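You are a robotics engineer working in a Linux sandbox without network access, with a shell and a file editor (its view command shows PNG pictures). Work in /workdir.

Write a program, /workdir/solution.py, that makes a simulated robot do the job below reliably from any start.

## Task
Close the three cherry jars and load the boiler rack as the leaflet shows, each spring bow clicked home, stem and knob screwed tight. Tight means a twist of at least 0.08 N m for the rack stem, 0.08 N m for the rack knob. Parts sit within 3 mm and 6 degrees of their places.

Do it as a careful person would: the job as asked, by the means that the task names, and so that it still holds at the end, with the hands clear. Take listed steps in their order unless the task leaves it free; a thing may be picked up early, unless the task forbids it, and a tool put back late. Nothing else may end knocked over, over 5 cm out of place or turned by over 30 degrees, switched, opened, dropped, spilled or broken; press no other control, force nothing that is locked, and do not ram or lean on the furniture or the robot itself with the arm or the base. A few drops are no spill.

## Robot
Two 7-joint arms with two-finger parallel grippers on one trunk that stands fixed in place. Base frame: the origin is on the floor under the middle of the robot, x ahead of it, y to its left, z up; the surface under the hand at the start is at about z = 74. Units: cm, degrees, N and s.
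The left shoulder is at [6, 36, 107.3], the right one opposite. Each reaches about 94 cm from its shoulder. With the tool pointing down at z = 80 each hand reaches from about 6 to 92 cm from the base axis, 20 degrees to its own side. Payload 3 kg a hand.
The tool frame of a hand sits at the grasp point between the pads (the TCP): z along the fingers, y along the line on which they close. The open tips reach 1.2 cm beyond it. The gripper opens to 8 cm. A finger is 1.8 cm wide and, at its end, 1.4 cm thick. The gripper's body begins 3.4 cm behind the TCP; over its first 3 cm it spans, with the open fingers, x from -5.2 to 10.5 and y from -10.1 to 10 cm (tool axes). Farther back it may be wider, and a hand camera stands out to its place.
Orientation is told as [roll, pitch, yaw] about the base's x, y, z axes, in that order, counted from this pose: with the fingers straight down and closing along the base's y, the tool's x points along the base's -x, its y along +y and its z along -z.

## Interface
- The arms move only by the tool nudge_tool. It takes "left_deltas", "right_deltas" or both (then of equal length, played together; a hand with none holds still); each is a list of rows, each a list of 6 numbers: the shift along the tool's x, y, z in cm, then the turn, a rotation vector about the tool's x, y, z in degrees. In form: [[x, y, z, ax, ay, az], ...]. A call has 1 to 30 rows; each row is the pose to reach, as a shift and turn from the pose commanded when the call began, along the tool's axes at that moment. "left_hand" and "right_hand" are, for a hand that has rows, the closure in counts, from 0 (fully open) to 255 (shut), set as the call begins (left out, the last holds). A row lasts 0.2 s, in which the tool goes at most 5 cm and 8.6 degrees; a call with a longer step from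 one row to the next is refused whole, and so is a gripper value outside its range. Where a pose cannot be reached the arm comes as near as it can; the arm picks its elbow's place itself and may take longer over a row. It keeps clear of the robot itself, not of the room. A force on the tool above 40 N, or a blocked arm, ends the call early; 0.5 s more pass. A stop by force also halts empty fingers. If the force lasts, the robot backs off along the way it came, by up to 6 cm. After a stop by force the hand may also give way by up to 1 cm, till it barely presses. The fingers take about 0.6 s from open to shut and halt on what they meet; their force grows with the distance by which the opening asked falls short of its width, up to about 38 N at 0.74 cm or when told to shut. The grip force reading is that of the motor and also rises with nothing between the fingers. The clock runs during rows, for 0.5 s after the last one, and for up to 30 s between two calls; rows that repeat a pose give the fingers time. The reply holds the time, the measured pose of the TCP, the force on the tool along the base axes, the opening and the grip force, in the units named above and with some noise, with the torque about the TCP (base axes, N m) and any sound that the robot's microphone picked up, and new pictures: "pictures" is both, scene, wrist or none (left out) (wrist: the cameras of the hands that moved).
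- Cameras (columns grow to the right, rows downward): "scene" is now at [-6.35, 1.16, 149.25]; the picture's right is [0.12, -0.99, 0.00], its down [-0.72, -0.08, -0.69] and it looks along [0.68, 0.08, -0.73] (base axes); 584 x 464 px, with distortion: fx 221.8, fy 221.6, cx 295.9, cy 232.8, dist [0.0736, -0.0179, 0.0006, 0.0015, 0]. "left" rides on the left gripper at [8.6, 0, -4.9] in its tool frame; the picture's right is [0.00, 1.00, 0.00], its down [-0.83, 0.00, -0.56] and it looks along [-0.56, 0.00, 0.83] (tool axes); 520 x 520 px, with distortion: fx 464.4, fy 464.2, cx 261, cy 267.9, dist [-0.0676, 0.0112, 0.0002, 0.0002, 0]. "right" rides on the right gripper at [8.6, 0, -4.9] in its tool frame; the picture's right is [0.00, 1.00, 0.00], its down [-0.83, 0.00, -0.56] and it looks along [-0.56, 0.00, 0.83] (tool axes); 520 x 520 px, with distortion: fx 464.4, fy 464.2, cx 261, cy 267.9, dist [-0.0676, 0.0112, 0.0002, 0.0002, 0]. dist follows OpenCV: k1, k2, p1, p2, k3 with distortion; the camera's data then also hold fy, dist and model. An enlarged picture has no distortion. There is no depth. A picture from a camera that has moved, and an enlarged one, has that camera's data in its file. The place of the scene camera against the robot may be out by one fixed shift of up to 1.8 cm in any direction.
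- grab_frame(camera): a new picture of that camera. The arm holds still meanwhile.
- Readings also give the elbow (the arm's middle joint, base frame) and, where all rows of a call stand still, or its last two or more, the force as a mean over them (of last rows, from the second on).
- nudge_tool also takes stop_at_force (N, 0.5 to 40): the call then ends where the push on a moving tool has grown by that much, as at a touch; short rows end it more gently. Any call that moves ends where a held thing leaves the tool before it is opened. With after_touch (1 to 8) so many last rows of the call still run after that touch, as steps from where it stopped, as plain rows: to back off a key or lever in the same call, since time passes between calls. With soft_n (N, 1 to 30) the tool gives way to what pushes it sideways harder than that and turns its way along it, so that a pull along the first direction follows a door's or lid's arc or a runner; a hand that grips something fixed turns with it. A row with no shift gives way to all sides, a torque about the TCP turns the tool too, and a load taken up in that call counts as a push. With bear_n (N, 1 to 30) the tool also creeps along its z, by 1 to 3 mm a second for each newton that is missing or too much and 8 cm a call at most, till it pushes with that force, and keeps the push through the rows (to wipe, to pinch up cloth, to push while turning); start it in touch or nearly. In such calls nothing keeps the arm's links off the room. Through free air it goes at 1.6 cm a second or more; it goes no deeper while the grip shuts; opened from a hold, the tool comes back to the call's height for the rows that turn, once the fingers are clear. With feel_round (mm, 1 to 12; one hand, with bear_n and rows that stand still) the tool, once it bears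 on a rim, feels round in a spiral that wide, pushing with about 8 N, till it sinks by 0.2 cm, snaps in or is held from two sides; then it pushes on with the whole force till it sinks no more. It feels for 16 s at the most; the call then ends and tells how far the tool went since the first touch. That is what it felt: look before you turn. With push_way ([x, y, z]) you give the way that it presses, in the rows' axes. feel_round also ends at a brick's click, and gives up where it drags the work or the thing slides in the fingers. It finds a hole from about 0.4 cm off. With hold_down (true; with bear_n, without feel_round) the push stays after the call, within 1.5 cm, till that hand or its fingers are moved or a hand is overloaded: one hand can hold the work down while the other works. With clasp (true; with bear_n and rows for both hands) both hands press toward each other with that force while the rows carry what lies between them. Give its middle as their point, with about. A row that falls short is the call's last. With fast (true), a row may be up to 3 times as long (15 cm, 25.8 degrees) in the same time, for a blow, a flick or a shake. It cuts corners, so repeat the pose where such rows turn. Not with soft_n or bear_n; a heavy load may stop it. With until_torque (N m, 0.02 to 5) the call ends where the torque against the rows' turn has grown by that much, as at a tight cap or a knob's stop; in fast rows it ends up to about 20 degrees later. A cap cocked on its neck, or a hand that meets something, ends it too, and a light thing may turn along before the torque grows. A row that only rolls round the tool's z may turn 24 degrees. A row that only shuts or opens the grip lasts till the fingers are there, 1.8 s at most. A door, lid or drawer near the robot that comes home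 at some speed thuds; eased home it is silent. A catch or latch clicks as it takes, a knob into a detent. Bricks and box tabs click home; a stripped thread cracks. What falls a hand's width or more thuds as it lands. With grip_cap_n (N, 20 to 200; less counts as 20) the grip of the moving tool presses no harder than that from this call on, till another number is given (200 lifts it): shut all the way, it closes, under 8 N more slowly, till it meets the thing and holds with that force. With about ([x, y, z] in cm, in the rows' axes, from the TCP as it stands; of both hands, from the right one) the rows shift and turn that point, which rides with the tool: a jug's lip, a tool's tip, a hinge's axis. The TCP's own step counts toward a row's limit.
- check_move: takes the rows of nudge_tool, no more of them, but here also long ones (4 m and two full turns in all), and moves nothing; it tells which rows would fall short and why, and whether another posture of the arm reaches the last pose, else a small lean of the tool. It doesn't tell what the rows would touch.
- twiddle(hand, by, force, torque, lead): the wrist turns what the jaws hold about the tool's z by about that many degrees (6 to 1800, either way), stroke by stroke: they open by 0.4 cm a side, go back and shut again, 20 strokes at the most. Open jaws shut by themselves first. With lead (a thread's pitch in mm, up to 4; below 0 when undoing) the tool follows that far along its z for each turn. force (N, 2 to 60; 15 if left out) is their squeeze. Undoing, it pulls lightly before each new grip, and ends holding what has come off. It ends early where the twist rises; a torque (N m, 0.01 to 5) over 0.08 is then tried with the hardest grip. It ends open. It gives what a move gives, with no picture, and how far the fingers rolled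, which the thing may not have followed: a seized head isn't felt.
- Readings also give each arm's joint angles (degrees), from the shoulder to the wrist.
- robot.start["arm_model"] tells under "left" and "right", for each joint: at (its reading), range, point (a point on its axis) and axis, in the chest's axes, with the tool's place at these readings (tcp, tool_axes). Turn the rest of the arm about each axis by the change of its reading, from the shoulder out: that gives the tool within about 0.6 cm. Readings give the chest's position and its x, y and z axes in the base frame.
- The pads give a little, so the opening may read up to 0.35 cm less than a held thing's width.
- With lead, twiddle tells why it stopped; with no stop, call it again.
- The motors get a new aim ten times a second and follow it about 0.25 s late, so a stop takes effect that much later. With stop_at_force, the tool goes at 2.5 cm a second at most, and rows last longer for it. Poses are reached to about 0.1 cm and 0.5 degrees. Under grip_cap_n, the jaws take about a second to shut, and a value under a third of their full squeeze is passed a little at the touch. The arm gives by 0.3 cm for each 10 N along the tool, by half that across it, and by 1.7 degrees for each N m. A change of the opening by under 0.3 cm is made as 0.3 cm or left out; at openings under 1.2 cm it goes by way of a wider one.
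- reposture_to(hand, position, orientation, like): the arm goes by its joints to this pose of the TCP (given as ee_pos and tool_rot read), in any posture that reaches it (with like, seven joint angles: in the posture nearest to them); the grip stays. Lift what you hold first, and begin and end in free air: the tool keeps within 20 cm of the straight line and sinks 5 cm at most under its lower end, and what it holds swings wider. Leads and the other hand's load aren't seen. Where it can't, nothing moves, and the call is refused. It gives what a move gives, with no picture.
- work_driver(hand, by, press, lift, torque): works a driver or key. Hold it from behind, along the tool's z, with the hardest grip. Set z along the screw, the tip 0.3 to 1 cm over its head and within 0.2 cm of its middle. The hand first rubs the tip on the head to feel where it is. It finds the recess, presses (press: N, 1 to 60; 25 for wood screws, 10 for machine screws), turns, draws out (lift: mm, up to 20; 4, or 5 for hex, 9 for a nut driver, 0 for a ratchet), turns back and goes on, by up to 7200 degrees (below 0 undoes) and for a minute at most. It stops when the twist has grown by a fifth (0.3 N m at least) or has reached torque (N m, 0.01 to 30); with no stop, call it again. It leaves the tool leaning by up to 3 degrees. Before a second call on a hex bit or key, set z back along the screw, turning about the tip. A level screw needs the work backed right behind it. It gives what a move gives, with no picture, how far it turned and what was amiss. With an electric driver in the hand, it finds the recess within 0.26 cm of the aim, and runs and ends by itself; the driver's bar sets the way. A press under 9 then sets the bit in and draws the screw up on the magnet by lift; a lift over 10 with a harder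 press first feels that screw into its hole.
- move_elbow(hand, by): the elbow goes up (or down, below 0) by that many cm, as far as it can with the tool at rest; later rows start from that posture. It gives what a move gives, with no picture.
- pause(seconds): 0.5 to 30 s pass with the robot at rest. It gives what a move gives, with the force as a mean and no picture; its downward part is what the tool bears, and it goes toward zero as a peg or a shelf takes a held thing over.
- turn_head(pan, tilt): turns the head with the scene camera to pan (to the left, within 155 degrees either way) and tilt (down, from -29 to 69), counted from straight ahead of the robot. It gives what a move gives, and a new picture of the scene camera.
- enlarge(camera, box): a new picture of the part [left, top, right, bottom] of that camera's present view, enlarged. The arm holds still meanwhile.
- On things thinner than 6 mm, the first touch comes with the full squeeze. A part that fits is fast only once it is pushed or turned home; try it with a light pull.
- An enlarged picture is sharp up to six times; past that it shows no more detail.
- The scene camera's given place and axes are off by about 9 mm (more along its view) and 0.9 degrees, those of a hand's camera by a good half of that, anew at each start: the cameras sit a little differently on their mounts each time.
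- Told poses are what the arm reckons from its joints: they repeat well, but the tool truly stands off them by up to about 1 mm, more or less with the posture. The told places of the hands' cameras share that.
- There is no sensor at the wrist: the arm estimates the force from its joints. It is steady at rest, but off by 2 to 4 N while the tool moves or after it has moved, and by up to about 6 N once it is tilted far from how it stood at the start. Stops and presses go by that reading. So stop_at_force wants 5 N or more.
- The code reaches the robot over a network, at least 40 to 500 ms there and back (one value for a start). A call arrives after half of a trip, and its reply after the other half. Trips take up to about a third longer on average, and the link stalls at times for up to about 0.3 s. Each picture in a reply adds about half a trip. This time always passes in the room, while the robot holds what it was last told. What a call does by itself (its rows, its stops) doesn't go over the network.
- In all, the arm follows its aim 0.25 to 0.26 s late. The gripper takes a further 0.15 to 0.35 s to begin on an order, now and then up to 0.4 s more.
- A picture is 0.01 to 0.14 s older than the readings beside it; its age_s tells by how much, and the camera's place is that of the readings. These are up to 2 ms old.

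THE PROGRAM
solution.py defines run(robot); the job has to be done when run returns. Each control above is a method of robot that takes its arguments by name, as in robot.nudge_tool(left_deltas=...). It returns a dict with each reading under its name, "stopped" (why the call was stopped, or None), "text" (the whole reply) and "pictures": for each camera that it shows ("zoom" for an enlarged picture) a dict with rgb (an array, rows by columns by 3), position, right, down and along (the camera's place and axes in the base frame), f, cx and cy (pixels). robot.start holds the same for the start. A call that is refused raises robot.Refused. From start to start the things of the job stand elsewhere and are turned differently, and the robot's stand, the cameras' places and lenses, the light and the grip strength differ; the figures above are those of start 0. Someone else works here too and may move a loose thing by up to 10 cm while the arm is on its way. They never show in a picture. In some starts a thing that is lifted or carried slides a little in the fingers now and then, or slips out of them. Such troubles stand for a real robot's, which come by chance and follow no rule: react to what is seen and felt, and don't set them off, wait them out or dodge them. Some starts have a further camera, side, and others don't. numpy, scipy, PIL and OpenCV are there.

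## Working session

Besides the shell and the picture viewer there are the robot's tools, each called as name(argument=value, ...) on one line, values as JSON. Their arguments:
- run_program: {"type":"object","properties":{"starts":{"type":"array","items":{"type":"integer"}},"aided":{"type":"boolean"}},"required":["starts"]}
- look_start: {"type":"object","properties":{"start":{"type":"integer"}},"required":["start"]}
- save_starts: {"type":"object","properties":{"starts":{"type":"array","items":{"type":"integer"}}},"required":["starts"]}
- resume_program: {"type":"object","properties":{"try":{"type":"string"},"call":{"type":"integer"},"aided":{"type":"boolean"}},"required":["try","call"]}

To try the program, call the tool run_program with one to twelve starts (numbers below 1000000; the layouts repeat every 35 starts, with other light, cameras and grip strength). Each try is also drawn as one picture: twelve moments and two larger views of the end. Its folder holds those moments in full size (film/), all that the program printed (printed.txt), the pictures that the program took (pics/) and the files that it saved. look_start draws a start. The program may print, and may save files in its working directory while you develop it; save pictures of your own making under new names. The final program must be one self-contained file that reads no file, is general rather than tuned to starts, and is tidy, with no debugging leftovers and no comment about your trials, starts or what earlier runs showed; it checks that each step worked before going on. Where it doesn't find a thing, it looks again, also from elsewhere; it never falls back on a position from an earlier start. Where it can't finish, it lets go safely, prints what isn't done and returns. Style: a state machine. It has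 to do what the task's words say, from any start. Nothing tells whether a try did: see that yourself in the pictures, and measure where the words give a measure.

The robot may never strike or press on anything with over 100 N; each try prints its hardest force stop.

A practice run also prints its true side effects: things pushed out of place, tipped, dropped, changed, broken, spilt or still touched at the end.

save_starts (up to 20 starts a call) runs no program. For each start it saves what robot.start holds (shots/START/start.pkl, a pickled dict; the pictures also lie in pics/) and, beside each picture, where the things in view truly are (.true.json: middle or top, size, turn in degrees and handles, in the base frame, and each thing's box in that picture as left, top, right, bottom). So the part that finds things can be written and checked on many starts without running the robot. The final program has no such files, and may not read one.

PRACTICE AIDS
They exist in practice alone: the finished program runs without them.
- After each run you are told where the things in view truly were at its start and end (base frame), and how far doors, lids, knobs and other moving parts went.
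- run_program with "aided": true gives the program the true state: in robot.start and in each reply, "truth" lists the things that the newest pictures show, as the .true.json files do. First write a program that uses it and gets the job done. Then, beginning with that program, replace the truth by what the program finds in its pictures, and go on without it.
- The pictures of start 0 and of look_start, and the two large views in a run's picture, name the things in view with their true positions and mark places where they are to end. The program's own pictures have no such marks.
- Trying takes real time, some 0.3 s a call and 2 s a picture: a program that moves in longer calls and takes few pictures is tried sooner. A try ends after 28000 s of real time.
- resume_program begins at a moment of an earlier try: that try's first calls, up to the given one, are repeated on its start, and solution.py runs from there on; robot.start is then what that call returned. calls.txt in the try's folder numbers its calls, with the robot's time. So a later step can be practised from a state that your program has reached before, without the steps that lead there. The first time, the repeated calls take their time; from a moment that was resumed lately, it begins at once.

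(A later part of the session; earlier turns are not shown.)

```bash
cd /workdir; cat dev/src/p2_vision.py
```

```text
# ------------------------------------------------------------------------------------------------
# Seeing
# ------------------------------------------------------------------------------------------------

WOOD = np.log(np.float32([156, 122, 80]))
# Colours as log(red / green), log(green / blue) and log(green), each against the table's wood:
# the middle, then the tolerance.
TINTS = {
    "wood": ((0, 0, 0), (0.08, 0.12, 0.4)),
    "grey": ((-0.26, -0.44, -0.1), (0.12, 0.2, 0.7)),
    "red": ((0.9, -0.45, -1.0), (0.55, 0.35, 1.3)),
    "orange": ((0.6, 0.08, -0.2), (0.3, 0.25, 0.7)),
    "green": ((-0.17, 0.12, 0.0), (0.09, 0.18, 0.6)),
    "blue": ((-0.7, -1.0, -0.2), (0.35, 0.45, 1.0)),
    "dark": ((-0.05, -0.1, -0.8), (0.2, 0.3, 0.5)),
    "dull": ((-0.15, -0.28, -0.3), (0.12, 0.2, 0.6)),
    "pale": ((0.02, -0.04, 0.4), (0.1, 0.15, 0.25)),
    "dim": ((0.15, -0.1, -0.3), (0.35, 0.4, 0.6)),
    "cream": ((-0.17, -0.18, 0.65), (0.08, 0.12, 0.4)),
    "white": ((-0.2, -0.3, 0.6), (0.12, 0.22, 0.45)),
}
Sight = namedtuple("Sight", "view points ways spots share")
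Fit = namedtuple("Fit", "pose support colour share")  # share: how much of it is in view


def blur(image, sigma):
    return cv2.GaussianBlur(image, (0, 0), sigma)


def colours(logs):
    return logs @ np.float32([[1, 0, 0], [-1, 1, 1], [0, -1, 0]])


def camera_pose(picture):
    pose = move(*picture["position"])
    axes = np.column_stack([picture["right"], picture["down"], picture["along"]])
    pose[:3, :3] = Rotation.from_matrix(axes).as_matrix()
    return pose


class View:
    """A picture without distortion, as logarithms of its brightness against the table's wood.

    The camera's x is the picture's right, its y down and its z along the view.
    """

    def __init__(self, logs, camera, focal, centre):
        self.logs, self.camera, self.focal, self.centre = logs, camera, focal, np.array(centre)
        self.size = np.array(logs.shape[1::-1])
        self.maps, self.screens = {}, []

    @classmethod
    def of(cls, picture, error=np.eye(4)):
        logs = np.log(picture["rgb"].astype(np.float32) + 10) - WOOD
        few = blur(logs, 1.5)[::4, ::4]
        wood = few[(np.abs(colours(few)) < (0.17, 0.22, 0.7)).all(2)]
        if len(wood) > 200:
            logs -= np.median(wood, axis=0)
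        return cls(logs, camera_pose(picture) @ error, picture["f"], (picture["cx"], picture["cy"]))

    @classmethod
    def from_above(cls, views, low, high, scale=7.0):
        """Views from one place, joined as a camera there that looks straight down would see them."""
        eye = origin(views[0].camera)
        size = (np.subtract(high, low) * scale).astype(int)
        joined = cls(np.zeros((*size[::-1], 3), np.float32), move(*eye, ax=180),
                     scale * (eye[2] - TABLE_Z), scale * np.array([eye[0] - low[0], high[1] - eye[1]]))
        total = np.full((*size[::-1], 1), 1e-6, np.float32)
        for view in views:
            warp = view.matrix() @ inv(joined.matrix())
            weight = view.margin(np.indices(view.size).T).astype(np.float32) ** 3
            logs, weight = (cv2.warpPerspective(image, warp, size, flags=cv2.WARP_INVERSE_MAP | 1)
                            for image in (view.logs, weight))
            joined.logs += logs * weight[..., None]
            total += weight[..., None]
        joined.logs /= total
        return joined

    def matrix(self):
        """From directions in the base frame to pixels."""
        lens = np.diag([self.focal, self.focal, 1])
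        lens[:2, 2] = self.centre
        return lens @ self.camera[:3, :3].T

    def project(self, points):
        local = (points - origin(self.camera)) @ self.camera[:3, :3]
        return self.centre + self.focal * local[..., :2] / np.maximum(local[..., 2:], 1e-3)

    def at_height(self, pixel, z):
        """The point at height z that a pixel shows."""
        ray = inv(self.matrix()) @ [*pixel, 1]
        return origin(self.camera) + ray * (z - self.camera[2, 3]) / ray[2]

    def scale(self, point):
        """Pixels to the cm at a point."""
        return self.focal / norm(point - origin(self.camera))

    def margin(self, pixels):
        return np.minimum(pixels, self.size - 1 - pixels).min(-1)

    def sample(self, image, pixels):
        return cv2.remap(image, pixels.clip(-9, 9999).astype(np.float32), None, cv2.INTER_LINEAR)

    def edges(self):
        """Edge strength with its direction (as a double angle), in units of the picture's grain."""
        if "edges" not in self.maps:
            logs = blur(self.logs, 1.0)
            across, down = (cv2.Sobel(logs, -1, *order) / 8 for order in ((1, 0), (0, 1)))
            field = np.dstack([dot(across, across) - dot(down, down), 2 * dot(across, down)])
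            self.maps["edges"] = field / (6 * np.median(norm(field, axis=2)) + 2e-4)
        return self.maps["edges"]

    def soft_edges(self, sigma):
        """The same with all clear edges counted alike, and spread over `sigma` pixels."""
        if sigma not in self.maps:
            field = self.edges() / (1 + norm(self.edges(), axis=2, keepdims=True))
            self.maps[sigma] = blur(field, sigma) * np.float32(np.hypot(1, sigma / 2))
        return self.maps[sigma]

    def tint(self, name, sigma):
        """How well each pixel matches a colour, from 0 to 1, spread over `sigma` pixels."""
        if "colours" not in self.maps:
            colour = colours(blur(self.logs, 1.0))
            wood = (np.abs(colour) < (0.08, 0.12, 0.6)).all(2).astype(np.float32)
            light, share = (cv2.blur(image, (161, 161)) for image in (wood * colour[..., 2], wood))
            colour[..., 2] -= light / (share + 0.03)
            self.maps["colours"] = colour
        if (name, sigma) not in self.maps:
            middle, tolerance = np.float32(TINTS[name])
            off = (self.maps["colours"] - middle) / tolerance
            self.maps[name, sigma] = blur(1 / (1 + dot(off, off) ** 3), sigma)
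        return self.maps[name, sigma]


def sight(view, shape, pose, screens=()):
    """What a view should show of a shape at a pose, behind other (shape, pose) pairs."""
    eye = origin(view.camera)

    def shown(points):
        seen = view.margin(view.project(points)) > 4
        for other, at in (*screens, *view.screens):
            seen[seen] = ~other.hides(place(inv(at), points[seen]), place(inv(at), eye)[0])
        return seen

    scale = view.scale(place(pose, (shape.low + shape.high) / 2)[0])
    points, ways = shape.edges(place(inv(pose), eye)[0], min(7 / scale, shape.radius / 6))
    points, ways = place(pose, points), rotate(pose, ways)
    spots = {tint: place(pose, at)[shown(place(pose, at))] for tint, at in shape.spots.items()}
    seen = shown(points)
    return Sight(view, points[seen], ways[seen], spots, seen.mean())


def trace(seen, shifts, every=1):
    """The pixels of a sight's edges, and their normals, once they have moved by each shift."""
    points, ways = seen.points[::every], seen.ways[::every]
    pixels = seen.view.project(place(shifts, points))
    ways = unit(seen.view.project(place(shifts, points + 0.01 * ways)) - pixels)
    return pixels, ways[..., ::-1] * [-1, 1]


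def response(field, normals):
    x, y = normals[..., 0], normals[..., 1]
    return field[..., 0] * (x * x - y * y) + field[..., 1] * 2 * x * y


def colour_match(view, spots, shifts, sigma=1):
    """How well the view shows the colours of the spots, once they have moved by each shift."""
    match = np.ones(len(shifts))
    for tint, points in spots.items():
        if len(points):
            match *= view.sample(view.tint(tint, sigma), view.project(place(shifts, points))).mean(1)
    return match


def slopes(seen, shift_of, values):
    """Edge pixels and normals at some values, and how fast each value moves them across."""
    trials = values + 0.01 * np.eye(len(values) + 1, len(values), -1)
    pixels, normals = trace(seen, shift_of(trials, seen.view))
    return pixels[0], normals[0], dot(pixels[1:] - pixels[0], normals[0]).T / 0.01


def search(seen, shift_of, spans):
    """The values, within their spans, that best lay a sight on its picture, and their score."""
    slope = slopes(seen, shift_of, 0 * spans)[2] * spans
    _, rates, axes = np.linalg.svd(slope / len(slope) ** 0.5, full_matrices=False)
    extents = np.abs(axes).sum(1) * rates  # in pixels, along axes that move the edges independently
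    axes = axes / (rates[:, None] + 1e-6)
    sigma = next(s for s in (1.5, 3, 6, 12, 24, 48, 96)
                 if s == 96 or np.prod(2 * np.round(extents / s) + 1) < 12000)
    cells = grid(*[np.arange(-n, n + 1) for n in np.round(extents / sigma)]) @ axes * sigma
    cells = cells[(np.abs(cells) <= 1 + sigma / 2 * (extents > sigma / 2) @ np.abs(axes)).all(1)]
    while True:
        cells = np.unique(np.vstack([cells, 0 * spans]).clip(-1, 1).round(4), axis=0)
        shifts = shift_of(cells * spans, seen.view)
        pixels, normals = trace(seen, shifts, 1 + len(seen.points) * len(cells) // 500000)
        scores = response(seen.view.sample(seen.view.soft_edges(sigma), pixels), normals).mean(1)
        if spans[:3].max() >= 1:
            scores += 0.3 * colour_match(seen.view, seen.spots, shifts, sigma / 1.5)
        scores -= 0.02 * dot(cells, cells)
        if sigma == 0.75:
            return cells[scores.argmax()] * spans, scores.max()
        sigma /= 2
        near = grid(*[[-1, 0, 1] if extent > sigma else [0] for extent in extents]) @ axes * sigma
        best = cells[np.argsort(-scores)[:max(6, 1000 // len(near))]]
        cells = (best[:, None] + near).reshape(-1, len(spans))


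def nearest_edges(view, pixels, normals, reach):
    """How far along each normal the nearest clear edge lies, and how clear it is."""
    offsets = np.arange(-2 * reach, 2 * reach + 0.1, 0.5)
    samples = view.sample(view.edges(), pixels[:, None] + offsets[:, None] * normals[:, None])
    profile = np.sqrt(response(samples, normals[:, None]).clip(0))
    before, middle, after = profile[:, :-2], profile[:, 1:-1], profile[:, 2:]
    clear = (middle > before) * (middle >= after) * middle ** 2 / (1 + middle ** 2)
    pick = np.arange(len(pixels)), (clear / (1 + (offsets[1:-1] / reach) ** 2)).argmax(1)
    curve = np.minimum(before[pick] - 2 * middle[pick] + after[pick], -1e-6)
    return offsets[1:-1][pick[1]] + ((before - after)[pick] / curve).clip(-1, 1) / 4, clear[pick]


def adjust(sights, shift_of, spans, values):
    """Refine values by robust least squares; also returns the share of edges that are there."""
    for reach in (3, 3, 2, 2, 1.5, 1.5, 1.5):
        rows, gaps, clear = [], [], []
        for seen in sights:
            pixels, normals, slope = slopes(seen, shift_of, values)
            gap, strength = nearest_edges(seen.view, pixels, normals, reach)
            rows, gaps, clear = rows + [slope], gaps + [gap], clear + [strength]
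        rows, gaps, clear = np.vstack(rows), np.hstack(gaps), np.hstack(clear)
        weights = clear / (1 + (2 * gaps / reach) ** 2) * min(1, 60 / len(gaps))
        prior = 4 / (spans + 1e-4) ** 2
        values = values + np.linalg.solve(rows.T * weights @ rows + np.diag(prior),
                                          rows.T @ (weights * gaps) - prior * values)
    return values, np.mean(clear / (1 + (gaps / 1.5) ** 4))


def half_turn(shape, pose):
    """How far a shape can turn about the vertical, either way, before it looks the same again."""
    return shape.period / 2 if lean(pose) < 30 else 180


def fit(view, shape, guess, spans, screens=(), pivot=None):
    """The pose, near a guess, at which a shape matches a view.

    `spans` says how far it may be shifted along and turned about the pivot's axes, which are
    the base's, at the shape's origin, unless given.
    """
    spans = np.array(spans, float)
    pivot = move(*origin(guess)) if pivot is None else pivot
    spans[5] = min(spans[5], half_turn(shape, guess))
    sectors = int(np.ceil(spans[5] / 20)) or 1
    spans[5] /= sectors

    def shift_of(values, _=None):
        return pivot @ motion(values) @ inv(pivot)

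    found = []
    for turn in (2 * np.arange(sectors) + 1 - sectors) * spans[5]:
        start = shift_of([0, 0, 0, 0, 0, turn]) @ guess
        seen = sight(view, shape, start, screens)
        if len(seen.points) > 15:
            values, score = search(seen, shift_of, spans)
            found.append((score, values + [0, 0, 0, 0, 0, turn]))
    if not found:
        return Fit(guess, 0, 0, 0)
    values = max(found, key=lambda entry: entry[0])[1]
    start, values[5] = shift_of([0, 0, 0, 0, 0, values[5]]) @ guess, 0
    seen = sight(view, shape, shift_of(values) @ start, screens)
    if len(seen.points) <= 15:
        return Fit(guess, 0, 0, 0)
    back = inv(shift_of(values))
    values, support = adjust([seen], lambda trial, _: shift_of(trial) @ back, spans, values)
    colour = colour_match(view, seen.spots, shift_of(values)[None] @ back)[0]
    return Fit(shift_of(values) @ start, support, colour, seen.share)


def find(view, shape, rest, low, high, screens=(), count=6):
    """Fits of a shape that rests as given anywhere between two corners, the likeliest first."""
    cell = np.clip(np.ptp(np.vstack(list(shape.spots.values())), axis=0).max() / 9, 0.6, 1.5)
    axes = [np.arange(a, b + cell, cell) for a, b in zip(low, high)]
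    places, eye = move(*grid(*axes).T), origin(view.camera)
    sigma = round(0.5 * cell * view.scale(origin(places[len(places) // 2] @ rest)))
    turns = np.arange(-half_turn(shape, rest), half_turn(shape, rest) + 1, 15)
    spots = {tint: place(rest, points) for tint, points in shape.spots.items()}
    heat = np.array([np.hstack([colour_match(view, spots, some @ move(az=turn), max(sigma, 1))
                                for some in np.array_split(places, len(places) // 30000 + 1)])
                     for turn in turns])
    body = place(rest, shape.skin)
    for other, at in screens:  # leave out the places behind and beneath other things
        warm = heat.max(0) > 0.05
        middles = origin(places[warm]) + body.mean(0)
        taller = place(at, other.skin)
        taller = cKDTree(taller[taller[:, 2] > body[:, 2].max(), :2])
        free = taller.query(middles[:, :2])[0] > np.ptp(body, axis=0)[:2].min() / 2
        heat[:, warm] *= free & ~other.hides(place(inv(at), middles), place(inv(at), eye))
    best, fits = heat.max(0), []
    while len(fits) < count and best.max() > 0.05:
        index = best.argmax()
        best[norm(origin(places - places[index]), axis=1) < 3 * cell + 1] = 0
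        guess = places[index] @ move(az=turns[heat[:, index].argmax()]) @ rest
        turn = 180 if shape in (RACK, RING) else 20
        fits.append(fit(view, shape, guess, [1 + cell, 1 + cell, 0, 0, 0, turn], screens))
    return sorted(fits, key=lambda found: -found.support * found.colour ** 0.5)


def camera_error(views, poses):
    """How a hand's camera sits off its mount, from where the rack seems to be in several views.

    Also returns the rack's true pose, and how far (cm) the views still disagree.
    """
    marks = circles((9, 1.2), (3, 3))

    def rack(values):
        return move(*origin(poses[-1])[:2] + values[6:8], TABLE_Z, az=heading(poses[-1]) + values[8])

    def misfit(values):
        return np.hstack([
            (view.project(place(view.camera @ inv(view.camera @ motion(values[:6])) @ rack(values), marks))
             - view.project(place(pose, marks))).ravel() / view.scale(origin(pose))
            for view, pose in zip(views, poses)])

    values = least_squares(lambda values: np.append(misfit(values), 0.1 * values[:6]), np.zeros(9)).x
    return motion(values[:6]), rack(values), np.sqrt(np.mean(misfit(values) ** 2))
```

```bash
cd /workdir; cat dev/src/p3_arms.py dev/src/p4_world.py
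```

```text
# ------------------------------------------------------------------------------------------------
# Arms
# ------------------------------------------------------------------------------------------------

FLANGE, WRIST_OFFSET, UPPER_ARM, FOREARM, FOREARM_KINK = 21.07, 8.8, 32.7, 39.3, 12.1
NEAREST, FARTHEST = 26.0, 71.3  # from the shoulder to the wrist
ROLL_SPAN = 152.0               # of the last joint, either way from its middle
Posture = namedtuple("Posture", "span roll bend wrist forearm elbow")


class Arm:
    """One arm: where it is, what it can reach, and its moves."""

    def __init__(self, robot, name):
        self.robot, self.name = robot, name
        self.side = 1 if name == "left" else -1
        model = robot.start["arm_model"][name]
        self.shoulder = np.add(robot.start["chest position"], model["point"][0])
        self.mid_roll = self.side * np.mean(model["range"][6])
        self.park = move(*self.shoulder) @ move(az=58 * self.side) @ move(42, 0, 7) @ DOWN
        self.read(robot.start)
        self.aim = self.pose
        picture = robot.start["pictures"][name]
        self.mount = inv(self.pose) @ camera_pose(picture)
        self.frame = [0, 0, *picture["rgb"].shape[1::-1]]
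        self.camera_error = np.eye(4)

    def read(self, reply):
        self.reply = reply
        self.pose = move(*reply[self.name + "_ee_pos"])
        turn = Rotation.from_euler("xyz", reply[self.name + "_tool_rot"], degrees=True)
        self.pose[:3, :3] = turn.as_matrix() @ DOWN[:3, :3]
        self.width = reply[self.name + "_width"]
        self.roll = self.side * reply[self.name + "_joint angles"][6]

    def look(self):
        picture = self.robot.enlarge(camera=self.name, box=self.frame)["pictures"]["zoom"]
        self.pose = camera_pose(picture) @ inv(self.mount)
        view = View.of(picture, self.camera_error)
        view.screens = self.fingers()
        return view

    def fingers(self):
        return [(FINGER, self.pose @ move(az=turn) @ move(y=self.width / 2)) for turn in (0, 180)]

    def parked(self):
        return norm(origin(self.pose - self.park)) < 3

    # What the arm can reach

    def posture(self, tools):
        """The arm's posture, elbow up, at these tool poses."""
        along = tools[..., :3, 2]
        flange = origin(tools) - FLANGE * along
        reach = flange - self.shoulder
        depth = dot(reach, along)
        span = np.hypot(depth, norm(reach - depth[..., None] * along, axis=-1) - WRIST_OFFSET)
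        cosine = (FOREARM ** 2 + span ** 2 - UPPER_ARM ** 2) / (2 * FOREARM * span)
        dip, forearm = np.arccos(np.clip(cosine, -1, 1))[..., None], reach
        for _ in range(4):
            outward = unit(forearm - dot(forearm, along)[..., None] * along)
            wrist = flange - WRIST_OFFSET * outward
            line = unit(wrist - self.shoulder)
            from_elbow, forearm = (np.cos(angle) * line - np.sin(angle) * unit(UP - line[..., 2:] * line)
                                   for angle in (dip, dip + np.radians(FOREARM_KINK)))
        roll = np.degrees(np.arctan2(-dot(outward, tools[..., :3, 1]),
                                     -dot(outward, tools[..., :3, 0])))
        bend = np.degrees(np.arccos(dot(forearm, along)))
        return Posture(span, wrap(roll - self.mid_roll), bend, wrist, forearm,
                       wrist - FOREARM * from_elbow)

    def strain(self, tools):
        """How near the arm is to a limit at these poses: 0 is at ease, inf is out of reach."""
        posture = self.posture(tools)
        slack = np.stack([(FARTHEST - posture.span) / 3, (posture.span - NEAREST) / 6,
                          (ROLL_SPAN - np.abs(posture.roll)) / 20, (posture.bend - 20) / 18])
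        costs = (np.clip(1 - slack, 0, 1) ** 2).sum(0) + (posture.span - 50).clip(0) / 40
        return np.where(slack.min(0) < 0, np.inf, costs)

    # Paths

    def polar(self, tool, roll):
        """A pose as radius, bearing and height about the shoulder, lean (2) and twist."""
        x, y, z = origin(tool) - self.shoulder
        bearing = np.degrees(np.arctan2(y, x))
        local = move(az=-bearing) @ tool
        swing = unit(np.cross(-UP, local[:3, 2])) * np.degrees(np.arccos(-local[2, 2].clip(-1, 1)))
        twist = heading(move(0, 0, 0, *-swing) @ local @ DOWN)
        return np.array([np.hypot(x, y), bearing, z, *swing[:2], roll + wrap(twist - roll)])

    def from_polar(self, values):
        radius, bearing, z, lean_x, lean_y, twist = values.T
        return (move(*self.shoulder, az=bearing) @ move(radius, 0, z, lean_x, lean_y)
                @ move(az=twist) @ DOWN)

    def route(self, goal, height):
        """Three runs of poses: up to a height, round the shoulder, and down to the goal."""
        first = self.polar(self.aim, self.roll)
        last = self.polar(goal, self.mid_roll + self.posture(goal).roll)
        corners = np.array([first, first, last, last])
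        corners[1:3, 2] = np.maximum(corners[1:3, 2], height - self.shoulder[2])
        counts = norm(np.diff(corners, axis=0) * [1, 1.2, 1, .5, .5, .5], axis=1).astype(int) + 1
        values = np.vstack([np.linspace(a, b, count + 1)[1:]
                            for a, b, count in zip(corners, corners[1:], counts)])
        for _ in range(3):
            span = self.posture(self.from_polar(values[:-1])).span
            values[:-1, 0] -= span - np.clip(span, NEAREST - 1, FARTHEST + 0.2)
        return np.split(self.from_polar(values), np.cumsum(counts)[:2])

    def line(self, goal):
        """Poses along the straight line to the goal."""
        whole = steps_of(inv(self.aim) @ goal)
        count = int(norm(whole * [5, 5, 5, 1, 1, 1])) + 1
        return self.aim @ motion(np.linspace(0, 1, count + 1)[1:, None] * whole)

    # Moves

    def send(self, poses, **options):
        """One call through these poses. Returns whether it ended at a touch that was asked for."""
        rows = steps_of(inv(self.aim) @ poses).tolist()
        self.read(self.robot.nudge_tool(**{self.name + "_deltas": rows}, **options))
        stopped = self.reply["stopped"] or ""
        short = any("out of reach" in key for key in self.reply)
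        if stopped or short or "bear_n" in options:
            self.aim = self.pose
        else:
            # Rows count from the commanded pose, which the readings give only roughly.
            slack = np.repeat([0.08, 0.3], 3)
            off = 0.7 * steps_of(inv(self.pose) @ poses[-1])
            self.aim = self.pose @ motion(off.clip(-slack, slack))
        if short:
            raise Snag(f"the {self.name} arm fell short")
        if stopped and "as was asked" not in stopped:
            raise Snag(stopped)
        return bool(stopped)

    def follow(self, path, pace=4.3, **options):
        """Go along a path at up to `pace` cm a row, starting and ending gently."""
        steps = steps_of(inv(np.concatenate([[self.aim], path[:-1]])) @ path)
        costs = np.maximum(norm(steps[:, :3], axis=1) / pace, norm(steps[:, 3:], axis=1) / 6.8)
        total, picks, spent = costs.sum(), [], 0.0
        for index, (done, cost) in enumerate(zip(np.cumsum(costs), costs)):
            allowed = min(1.0, 0.45 + 0.5 * min(done, total - done))
            if spent and spent + cost > allowed:
                picks.append(index - 1)
                spent = 0.0
            spent += cost
        rows = path[picks + [-1, -1]]
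        while len(rows):
            turned = norm(steps_of(inv(self.aim) @ rows[:30])[:, 3:], axis=1)
            count = int(np.argmax(np.append(turned, np.inf) > 110))
            if self.send(rows[:count], **options):
                return True
            rows = rows[count:]
        return False

    def slide(self, goal, **options):
        return self.follow(self.line(goal), **options)

    def grip(self, opening):
        """Set the jaws, and return the opening that they came to."""
        counts = int(np.clip(round(255 * (1 - opening / 8)), 0, 255))
        self.send(np.array([self.aim] * 3), **{self.name + "_hand": counts})
        return self.width

    def raise_elbow(self):
        """Bring the arm back to the posture that `posture` reckons with."""
        sag = self.posture(self.pose).elbow[2] - self.reply[self.name + "_elbow"][2]
        if sag > 3:
            self.read(self.robot.move_elbow(hand=self.name, by=float(sag)))
            self.aim = self.pose

    def twiddle(self, **options):
        self.read(self.robot.twiddle(hand=self.name, **options))
        self.aim = self.pose
        return self.reply["stopped"] or ""


# ------------------------------------------------------------------------------------------------
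# What stands where, and the room that it leaves for the hands
# ------------------------------------------------------------------------------------------------

Sought = namedtuple("Sought", "count support colour rests")
ON_TABLE = move(z=TABLE_Z)
# What to look for and in which order, how clear a find has to be, and how each thing rests.
SOUGHT = {
    LEAFLET: Sought(1, 0.25, 0.4, [ON_TABLE]),
    BOWL: Sought(1, 0.45, 0.5, [ON_TABLE]),
    RACK: Sought(1, 0.42, 0.7, [ON_TABLE]),
    THERMOMETER: Sought(1, 0.45, 0.15, [ON_TABLE @ PEGS[1]]),
    KNOB: Sought(1, 0.62, 0.4, [ON_TABLE @ PEGS[1]]),
    HOLDER: Sought(1, 0.3, 0, []),
    STEM: Sought(1, 0.35, 0, []),
    JAR: Sought(3, 0.42, 0.2, [ON_TABLE]),
    RING: Sought(3, 0.5, 0.55, [ON_TABLE @ RING_STANDS[1]]),
    TRAY: Sought(1, 0.3, 0, []),
    LID: Sought(3, 0.45, 0.45, [ON_TABLE @ LID_STANDS[1]]),
    STAND: Sought(1, 0.5, 0.45, [ON_TABLE]),
    BOW: Sought(3, 0.48, 0.3, [ON_TABLE @ move(z=0.6, ax=90)]),
}
NEAR = [0.15, 0.15, 0.1, 1.5, 1.5, 1.5]


class Thing:
    """A shape at a pose that is known to within `doubt`; it moves along with its carrier."""

    def __init__(self, shape, pose, doubt):
        self.shape, self.doubt, self.home, self.done = shape, doubt, pose, False
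        self.carrier, self.local = None, pose

    @property
    def pose(self):
        return self.carrier.pose @ self.local if self.carrier else self.local

    @pose.setter
    def pose(self, pose):
        self.local = inv(self.carrier.pose) @ pose if self.carrier else pose

    def attach(self, carrier):
        pose, self.carrier = self.pose, carrier
        self.pose = pose

    def middle(self):
        return place(self.pose, (self.shape.low + self.shape.high) / 2)[0]

    def points(self):
        return place(self.pose, self.shape.skin)


def box_gaps(points, low, high):
    return norm(np.maximum(np.maximum(low - points, points - high), 0), axis=-1)


def crowding(gaps):
    """The cost of coming this close to something."""
    return np.where(gaps < 0.15, np.inf, (1.2 / np.maximum(gaps, 0.15) - 0.48).clip(0))


class World:
    def __init__(self):
        self.things = []

    def all(self, shape):
        return [thing for thing in self.things if thing.shape is shape]

    def missing(self, shape):
        return SOUGHT[shape].count - len(self.all(shape))

    def screens(self, behind=None):
        return [(thing.shape, thing.pose) for thing in self.things if thing is not behind]

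    def held_by(self, arm):
        return next((thing for thing in self.things if thing.carrier is arm), None)

    # Finding things

    def hints(self, shape):
        """Where a shape may be, going by the things that belong with it."""
        loose = {kind: [thing.pose for thing in self.all(kind) if not thing.carrier]
                 for kind in SOUGHT}
        if shape is HOLDER:
            ways = [(knob, origin(other - knob)) for knob in loose[KNOB]
                    for other in loose[THERMOMETER] if apart(knob, other) < 9]
            return [move(*origin(knob), az=np.degrees(np.arctan2(way[1], way[0]))) @ inv(PEGS[1])
                    for knob, way in ways]
        if shape is TRAY and len(loose[RING]) == 3:
            return [min(loose[RING], key=lambda ring: apart(ring, np.mean(loose[RING], axis=0)))
                    @ inv(RING_STANDS[1])]
        fixture, places = {STEM: (HOLDER, PEGS[:1]), KNOB: (HOLDER, PEGS[1:2]),
                           THERMOMETER: (HOLDER, PEGS[2:]), RING: (TRAY, RING_STANDS),
                           LID: (TRAY, LID_STANDS), BOW: (STAND, SADDLES)}.get(shape, (RACK, []))
        return [pose @ local for pose in loose[fixture] for local in places]

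    def overlaps(self, shape, pose):
        """Whether a shape would take up the room of a thing that is known already."""
        others = [thing.points() for thing in self.things if thing.shape not in (TRAY, HOLDER)]
        if not others or shape in (TRAY, HOLDER):
            return False
        gaps = cKDTree(np.vstack(others)).query(place(pose, shape.skin), distance_upper_bound=1)[0]
        return np.mean(gaps < 0.6) > 0.2

    def discover(self, view, low, high, doubt):
        """Add the missing things that a view shows between two corners."""
        for shape, sought in SOUGHT.items():
            if not self.missing(shape):
                continue
            fits = [fit(view, shape, hint, [1.2, 1.2, 0, 0, 0, 12], self.screens())._replace(colour=1)
                    for hint in self.hints(shape)]
            for rest in sought.rests:
                fits += find(view, shape, rest, low, high, self.screens(), self.missing(shape) + 3)
            for found in sorted(fits, key=lambda found: -found.support * found.colour ** 0.5):
                if (self.missing(shape) and found.support > sought.support and found.share > 0.4
                        and found.colour >= sought.colour and not self.overlaps(shape, found.pose)):
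                    self.things.append(Thing(shape, found.pose, doubt))

    def measure(self, view, thing, spans, pivot=None, share=0.3):
        """Move a thing to where a view shows it, and say whether it does.

        A thing that is known well stays about where it is, unless it clearly fits better elsewhere.
        """
        screens = self.screens(thing)
        found = fit(view, thing.shape, thing.pose, spans, screens, pivot)
        if thing.doubt < 0.2:
            near = fit(view, thing.shape, thing.pose, np.minimum(spans, NEAR), screens, pivot)
            found = near if near.support > 0.85 * found.support else found
        if found.support < 0.75 * SOUGHT[thing.shape].support or found.share < share:
            return False
        thing.pose = found.pose
        return True

    def refresh(self, view):
        """Measure the things in doubt that are well in view."""
        for thing in self.things:
            if thing.doubt > 0.2 and sight(view, thing.shape, thing.pose).share > 0.5:
                if self.measure(view, thing, [thing.doubt + 0.5] * 2 + [0, 0, 0, 8]):
                    thing.doubt, thing.home = 0.1, thing.pose

    # Keeping clear of them

    def gaps(self, arm, tools, opening, part=None, at=None):
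        """How near the arm comes to anything at each tool pose.

        The hand works on `part`, at the pose `at`; what lies right below that is not in the way.
        """
        others = [thing for thing in self.things if thing is not part and thing.carrier is not arm]
        points = np.vstack([thing.points() for thing in others] + [[0, 0, -99]])
        doubts = np.hstack([np.full(len(thing.shape.skin), thing.doubt) for thing in others] + [0])
        if part:
            beside = norm(points[:, :2] - origin(at)[:2], axis=1) > min(part.shape.radius, 2.9) + 0.15
            beside |= points[:, 2] > place(at, part.shape.skin)[:, 2].max()
            points, doubts = points[beside], doubts[beside]
        load = None if part else self.held_by(arm)
        fingers = FINGER_BOXES + [0, opening / 2, 0]
        corners = np.vstack([grid(*box.T) for box in HAND_BOXES])
        posture, gaps = arm.posture(tools), []
        for tool, wrist, forearm in zip(tools, posture.wrist, posture.forearm):
            lowest = place(tool, corners)[:, 2].min()
            floor = min(lowest, tool[2, 3] - 2, *(place(tool @ load.local, load.shape.skin)[:, 2]
                                                  if load else ()))
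            near = (points[:, 2] + doubts > floor - 3) & (apart_from(points, tool) < 30)
            local = place(inv(tool), points[near])
            mirrored = np.column_stack([local[:, 0], np.abs(local[:, 1]), local[:, 2]])
            each = [box_gaps(mirrored, *box) for box in (*fingers, *HAND_BOXES)]
            each.append(np.hypot((norm(local[:, :2], axis=1) - WRIST_RADIUS).clip(0),
                                 (local[:, 2] - WRIST_START).clip(0)))
            each += [norm(points[near] - wrist + back * forearm, axis=1) - 8 for back in (0, 12)]
            if load:
                each.append(box_gaps(place(inv(load.local), local), load.shape.low, load.shape.high))
            gaps.append(min((np.min(each, axis=0) - doubts[near]).min(initial=9), lowest - TABLE_Z))
        return np.array(gaps)

    def effort(self, arm, tools, opening, part=None, at=None):
        """The cost of holding the tool at each pose: inf where it is out of reach or of room."""
        flat = tools.reshape(-1, 4, 4)
        costs = np.maximum(arm.strain(flat), arm.strain(move(z=5) @ flat))
        costs[(lean(flat) > 50) | (flat[:, 2, 2] > 0)] = np.inf
        fine = np.isfinite(costs)
        costs[fine] += crowding(self.gaps(arm, flat[fine], opening, part, at))
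        return costs.reshape(tools.shape[:-2])

    def hidden(self, points, eyes, behind=None):
        """The share of the points that is hidden from each eye."""
        starts, ends = np.tile(points, (len(eyes), 1)), np.repeat(eyes, len(points), axis=0)
        hidden = np.zeros(len(starts), bool)
        for shape, pose in self.screens(behind):
            hidden |= shape.hides(place(inv(pose), starts), place(inv(pose), ends))
        return hidden.reshape(len(eyes), -1).mean(1)


def apart_from(points, pose):
    return norm(points[:, :2] - origin(pose)[:2], axis=1)
```

```bash
cd /workdir; cat dev/src/p5_plan.py
```

```text
# ------------------------------------------------------------------------------------------------
# How each part is held, and where it goes
# ------------------------------------------------------------------------------------------------

class Grip:
    """A family of grasps: tool poses in a part's frame, by spin and by tilt about the jaws' line.

    `at` is the point between the pads, its z toward the hand; the tips go `depth` past it.
    A tilt below 0 leans the hand toward its camera.
    """

    def __init__(self, at, depth, spins, tilts, widths, opening, release):
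        self.widths, self.opening, self.release = widths, opening, release
        tilts = np.array(tilts, float)
        past = (depth - 0.9 * np.abs(np.sin(np.radians(tilts)))) / np.cos(np.radians(tilts))
        self.poses = (at @ move(az=np.array(spins)[:, None]) @ DOWN @ move(ay=tilts)
                      @ move(z=past - 1.2))
        self.costs = np.abs(tilts) / 15 + 0.5 * (tilts != 0)


ANY_SPIN = np.arange(0, 360, 15)
ROD_TILTS = [0, -30, 30, -45, 45]  # a rod slips into the pads' groove from lesser tilts
GRIPS = {
    JAR: Grip(move(z=5.7), 1.2, ANY_SPIN, [0, -12, 12, -24, 24], (5.0, 5.9), 7.8, 7.0),
    RING: Grip(move(3.95, 0, 0.12), 0.7, [0, 180], [0, -10, 10, -20, 20], (0.7, 1.3), 3.0, 2.2),
    LID: Grip(move(z=0.7), 0.5, ANY_SPIN, [0, -10, 10, -20, 20], (5.4, 5.9), 7.4, 7.0),
    BOW: Grip(move(z=0.1), 0.9, [90, -90], [0, -8, -16, -24], (6.4, 7.0), 8.0, 7.8),
    STEM: Grip(move(z=11.7), 1.2, ANY_SPIN, ROD_TILTS, (1.2, 1.7), 4.0, 3.0),
    KNOB: Grip(move(z=3.0), 1.2, ANY_SPIN, [0, -15, 15], (3.5, 4.1), 6.0, 5.5),
    THERMOMETER: Grip(move(z=15.0), 1.2, ANY_SPIN, ROD_TILTS, (1.0, 1.6), 4.0, 3.0),
}
# A bow that lies on its side is taken across its feet and given to the other hand. Where that
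# can't be done, it is first laid down elsewhere, held across its feet or by its flat.
ACROSS_FEET = move(z=-2.2, ax=-90)
TO_HAND_OVER = Grip(ACROSS_FEET, 0.38, [-90], [0, -12], (6.4, 7.0), 8.0, 8.0)
TO_LAY_DOWN = [Grip(ACROSS_FEET, 0.38, [-90, 90], [0, -15, 15, 30, 45], (6.4, 7.0), 8.0, 8.0),
               Grip(move(ax=-90), 0.38, [0, 180], [0, -15, 15, 30, 45], (-1, 1.2), 2.6, 2.0)]

# In the leaflet's order: what each part goes on and where, how far above that place it first
# meets it, the push (N) that puts it home, and the depth that is then left to screw.
Step = namedtuple("Step", "base places entry push thread", defaults=[0])
STEPS = {
    JAR: Step(RACK, COLLARS, 1.6, 8),
    RING: Step(JAR, [move(z=7.4)], 0.8, 0),
    LID: Step(JAR, [move(z=7.65)], 0.6, 7),
    BOW: Step(JAR, [move(z=8.93, az=90)], 3.0, 26),
    STEM: Step(RACK, [move(z=1.8)], 1.4, 6, 0.5),
    KNOB: Step(STEM, [move(z=13)], 1.2, 6, 0.8),
    THERMOMETER: Step(RACK, [SOCKET], 3.5, 7),
}
SET_DOWN = Step(None, [], 0, 6)
DETOUR_COST = 7
Plan = namedtuple("Plan", "cost part arm grip grasp seat then", defaults=[None])


class Seat:
    """A place for a part: on a base, or (with no base) a spare spot on the table."""

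    def __init__(self, base, local):
        self.base, self.local = base, local

    @property
    def pose(self):
        return self.base.pose @ self.local if self.base else self.local


class Planner:
    def __init__(self, world, arms):
        self.world, self.arms, self.table = world, arms, None

    def other(self, arm):
        return self.arms[1 - self.arms.index(arm)]

    def open_seats(self, shape):
        step, done = STEPS[shape], [part for part in self.world.all(shape) if part.done]
        seats = [Seat(base, local) for base in self.world.all(step.base) for local in step.places]
        return [seat for seat in seats if all(apart(seat.pose, part.pose) > 2 for part in done)]

    def viewpoint(self, arms, target, distance, tilt=15, roll=None):
        """The arm and the tool pose from which best to look at a point."""
        turns, best = grid(ANY_SPIN, [-20, -10, 0, 15, 30]), (np.inf, None, None)
        for arm in arms:
            tools = move(az=turns[:, 0]) @ DOWN @ move(ay=turns[:, 1])
            tools = move(*(target - place(tools @ arm.mount, [0, 0, distance])[:, 0]).T) @ tools
            wanted = arm.roll - arm.mid_roll if roll is None else roll
            costs = (np.abs(turns[:, 1] - tilt) / 15 + arm.parked() + arm.strain(tools)
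                     + np.abs(arm.posture(tools).roll - wanted) / (150 if roll is None else 25))
            for index in np.argsort(costs):
                if costs[index] >= best[0]:
                    break
                tool = tools[index:index + 1]
                cost = (costs[index] + crowding(self.world.gaps(arm, tool, 8) - 1.5)[0]
                        + 3 * self.world.hidden(target + [[0, 0, 3]], origin(tool @ arm.mount))[0])
                best = min(best, (cost, arm, tool[0]), key=lambda entry: entry[0])
        return best[1:]

    def path(self, arm, goal):
        """The lowest way to a goal that keeps clear of everything."""
        for height in np.append(np.arange(min(arm.aim[2, 3], goal[2, 3]), 112, 3), 112):
            up, across, down = arm.route(goal, height)
            if self.world.gaps(arm, across[::-2], arm.width).min() > 2:
                break
        return np.concatenate([up, across, down])

    def put_costs(self, arm, part, grip, tools, seat):
        costs = self.world.effort(arm, tools, grip.release, part, seat.pose)
        if seat.base and part.shape in (JAR, STEM, THERMOMETER):
            fine = np.isfinite(costs)
            mouth = place(seat.pose, circles((0.6, STEPS[part.shape].entry + 0.6)))
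            costs[fine] += 4 * self.world.hidden(mouth, origin(tools[fine] @ arm.mount), part)
        return costs

    def best_puts(self, arm, part, grip, seats):
        """For each grasp, the least cost of putting the part on one of the seats, and that seat."""
        costs = np.array([self.put_costs(arm, part, grip, seat.pose @ grip.poses, seat)
                          for seat in seats])
        if part.shape.period < 360 and grip is GRIPS[part.shape]:
            costs[:] = costs.min(1, keepdims=True)
        return costs.min(0), np.array(seats)[costs.argmin(0)]

    def best_pick(self, arm, part, grip, put_costs):
        """The grasp with the least cost for picking and putting, as (cost, index)."""
        costs = put_costs + grip.costs + self.world.effort(arm, part.pose @ grip.poses,
                                                           grip.opening, part, part.pose)
        if part.shape is RING:
            costs[1] += 3  # held the other way round, a ring is out of the camera's sight
        index = np.unravel_index(costs.argmin(), costs.shape)
        return costs[index], index

    def direct(self, parts, seats):
        """Plans that take a part to a seat, with a hand-over for a bow that lies on its side."""
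        grip = GRIPS[parts[0].shape]
        for arm in self.arms:
            costs, best_seats = self.best_puts(arm, parts[0], grip, seats)
            for part in parts:
                if part.shape is BOW and lean(part.pose) > 45:
                    tilt, giver = (costs[0] + grip.costs).argmin(), self.other(arm)
                    taking = Plan(costs[0, tilt] + grip.costs[tilt], part, arm, grip,
                                  grip.poses[0, tilt], best_seats[0, tilt])
                    cost, index = self.best_pick(giver, part, TO_HAND_OVER, taking.cost)
                    yield Plan(cost, part, giver, TO_HAND_OVER, TO_HAND_OVER.poses[index], None, taking)
                else:
                    cost, index = self.best_pick(arm, part, grip, costs)
                    yield Plan(cost + 0.7 * arm.parked(), part, arm, grip, grip.poses[index],
                               best_seats[index])

    def spare_spots(self, part):
        """Bare places on the table before the robot, the roomiest first."""
        spots = move(*grid(np.arange(38, 62, 4), np.arange(-30, 31, 4)).T, TABLE_Z)
        bare = colour_match(self.table, {"wood": circles((1, 0), (3, 0), (6, 0))}, spots) > 0.7
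        points = np.vstack([thing.points()[:, :2] for thing in self.world.things if thing is not part])
        room = cKDTree(points).query(origin(spots)[:, :2])[0]
        merit = np.minimum(room, 13) - 0.15 * np.abs(spots[:, 1, 3]) - 20 * ~bare
        return spots[np.argsort(-merit)]

    def detours(self, parts):
        """Plans that lay a part down where it is easier to take."""
        for part in parts:
            lying = part.shape is BOW and lean(part.pose) > 45
            if part.shape not in (JAR, LID) and not lying:
                continue
            rests = move(z=0.6, az=[90, 45, 135, 0, 180]) @ move(ax=90) if lying else [np.eye(4)]
            seats = [Seat(None, spot @ rest) for spot in self.spare_spots(part)[:2] for rest in rests]
            for arm in self.arms:
                for grip in TO_LAY_DOWN if lying else [GRIPS[part.shape]]:
                    costs, best_seats = self.best_puts(arm, part, grip, seats)
                    cost, index = self.best_pick(arm, part, grip, costs + DETOUR_COST)
                    yield Plan(cost, part, arm, grip, grip.poses[index], best_seats[index])

    def plan(self, parts, seats):
        plans = list(self.direct(parts, seats))
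        if min(plan.cost for plan in plans) > DETOUR_COST:
            plans += self.detours(parts)
        return min(plans, key=lambda plan: plan.cost)

    def best_spin(self, plan):
        """The seat of a held part, spun as far as its symmetry allows to suit the arm."""
        part, seat = plan.part, plan.seat
        spins = move(az=np.arange(0, 360, part.shape.period or 7.5) if lean(seat.pose) < 45 else [0])
        costs = self.put_costs(plan.arm, part, plan.grip, seat.pose @ spins @ inv(part.local), seat)
        if np.isinf(costs.min()):
            raise Snag(f"there is no room to put the {part.shape.name} in place")
        return Seat(seat.base, seat.local @ spins[costs.argmin()])

    def meeting(self, plan):
        """The pose, in free air between the arms, at which a bow changes hands."""
        between = -unit((plan.grasp + plan.then.grasp)[:3, 2])
        level = np.eye(4)
        level[:3, :3] = [[1, 0, 0], np.cross(between, [1, 0, 0]), between]
        poses = move(*grid([40, 44, 48, 52], [-6, 0, 6], [97, 102, 107]).T,
                     az=90 - 90 * plan.arm.side) @ level
        costs = sum(self.world.effort(each.arm, poses @ each.grasp, 8) for each in (plan, plan.then))
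        costs += norm(origin(poses) - [46, 0, 97], axis=1) / 15
        costs += apart(poses, self.world.all(RACK)[0].pose) < 12
        return poses[costs.argmin()]
```

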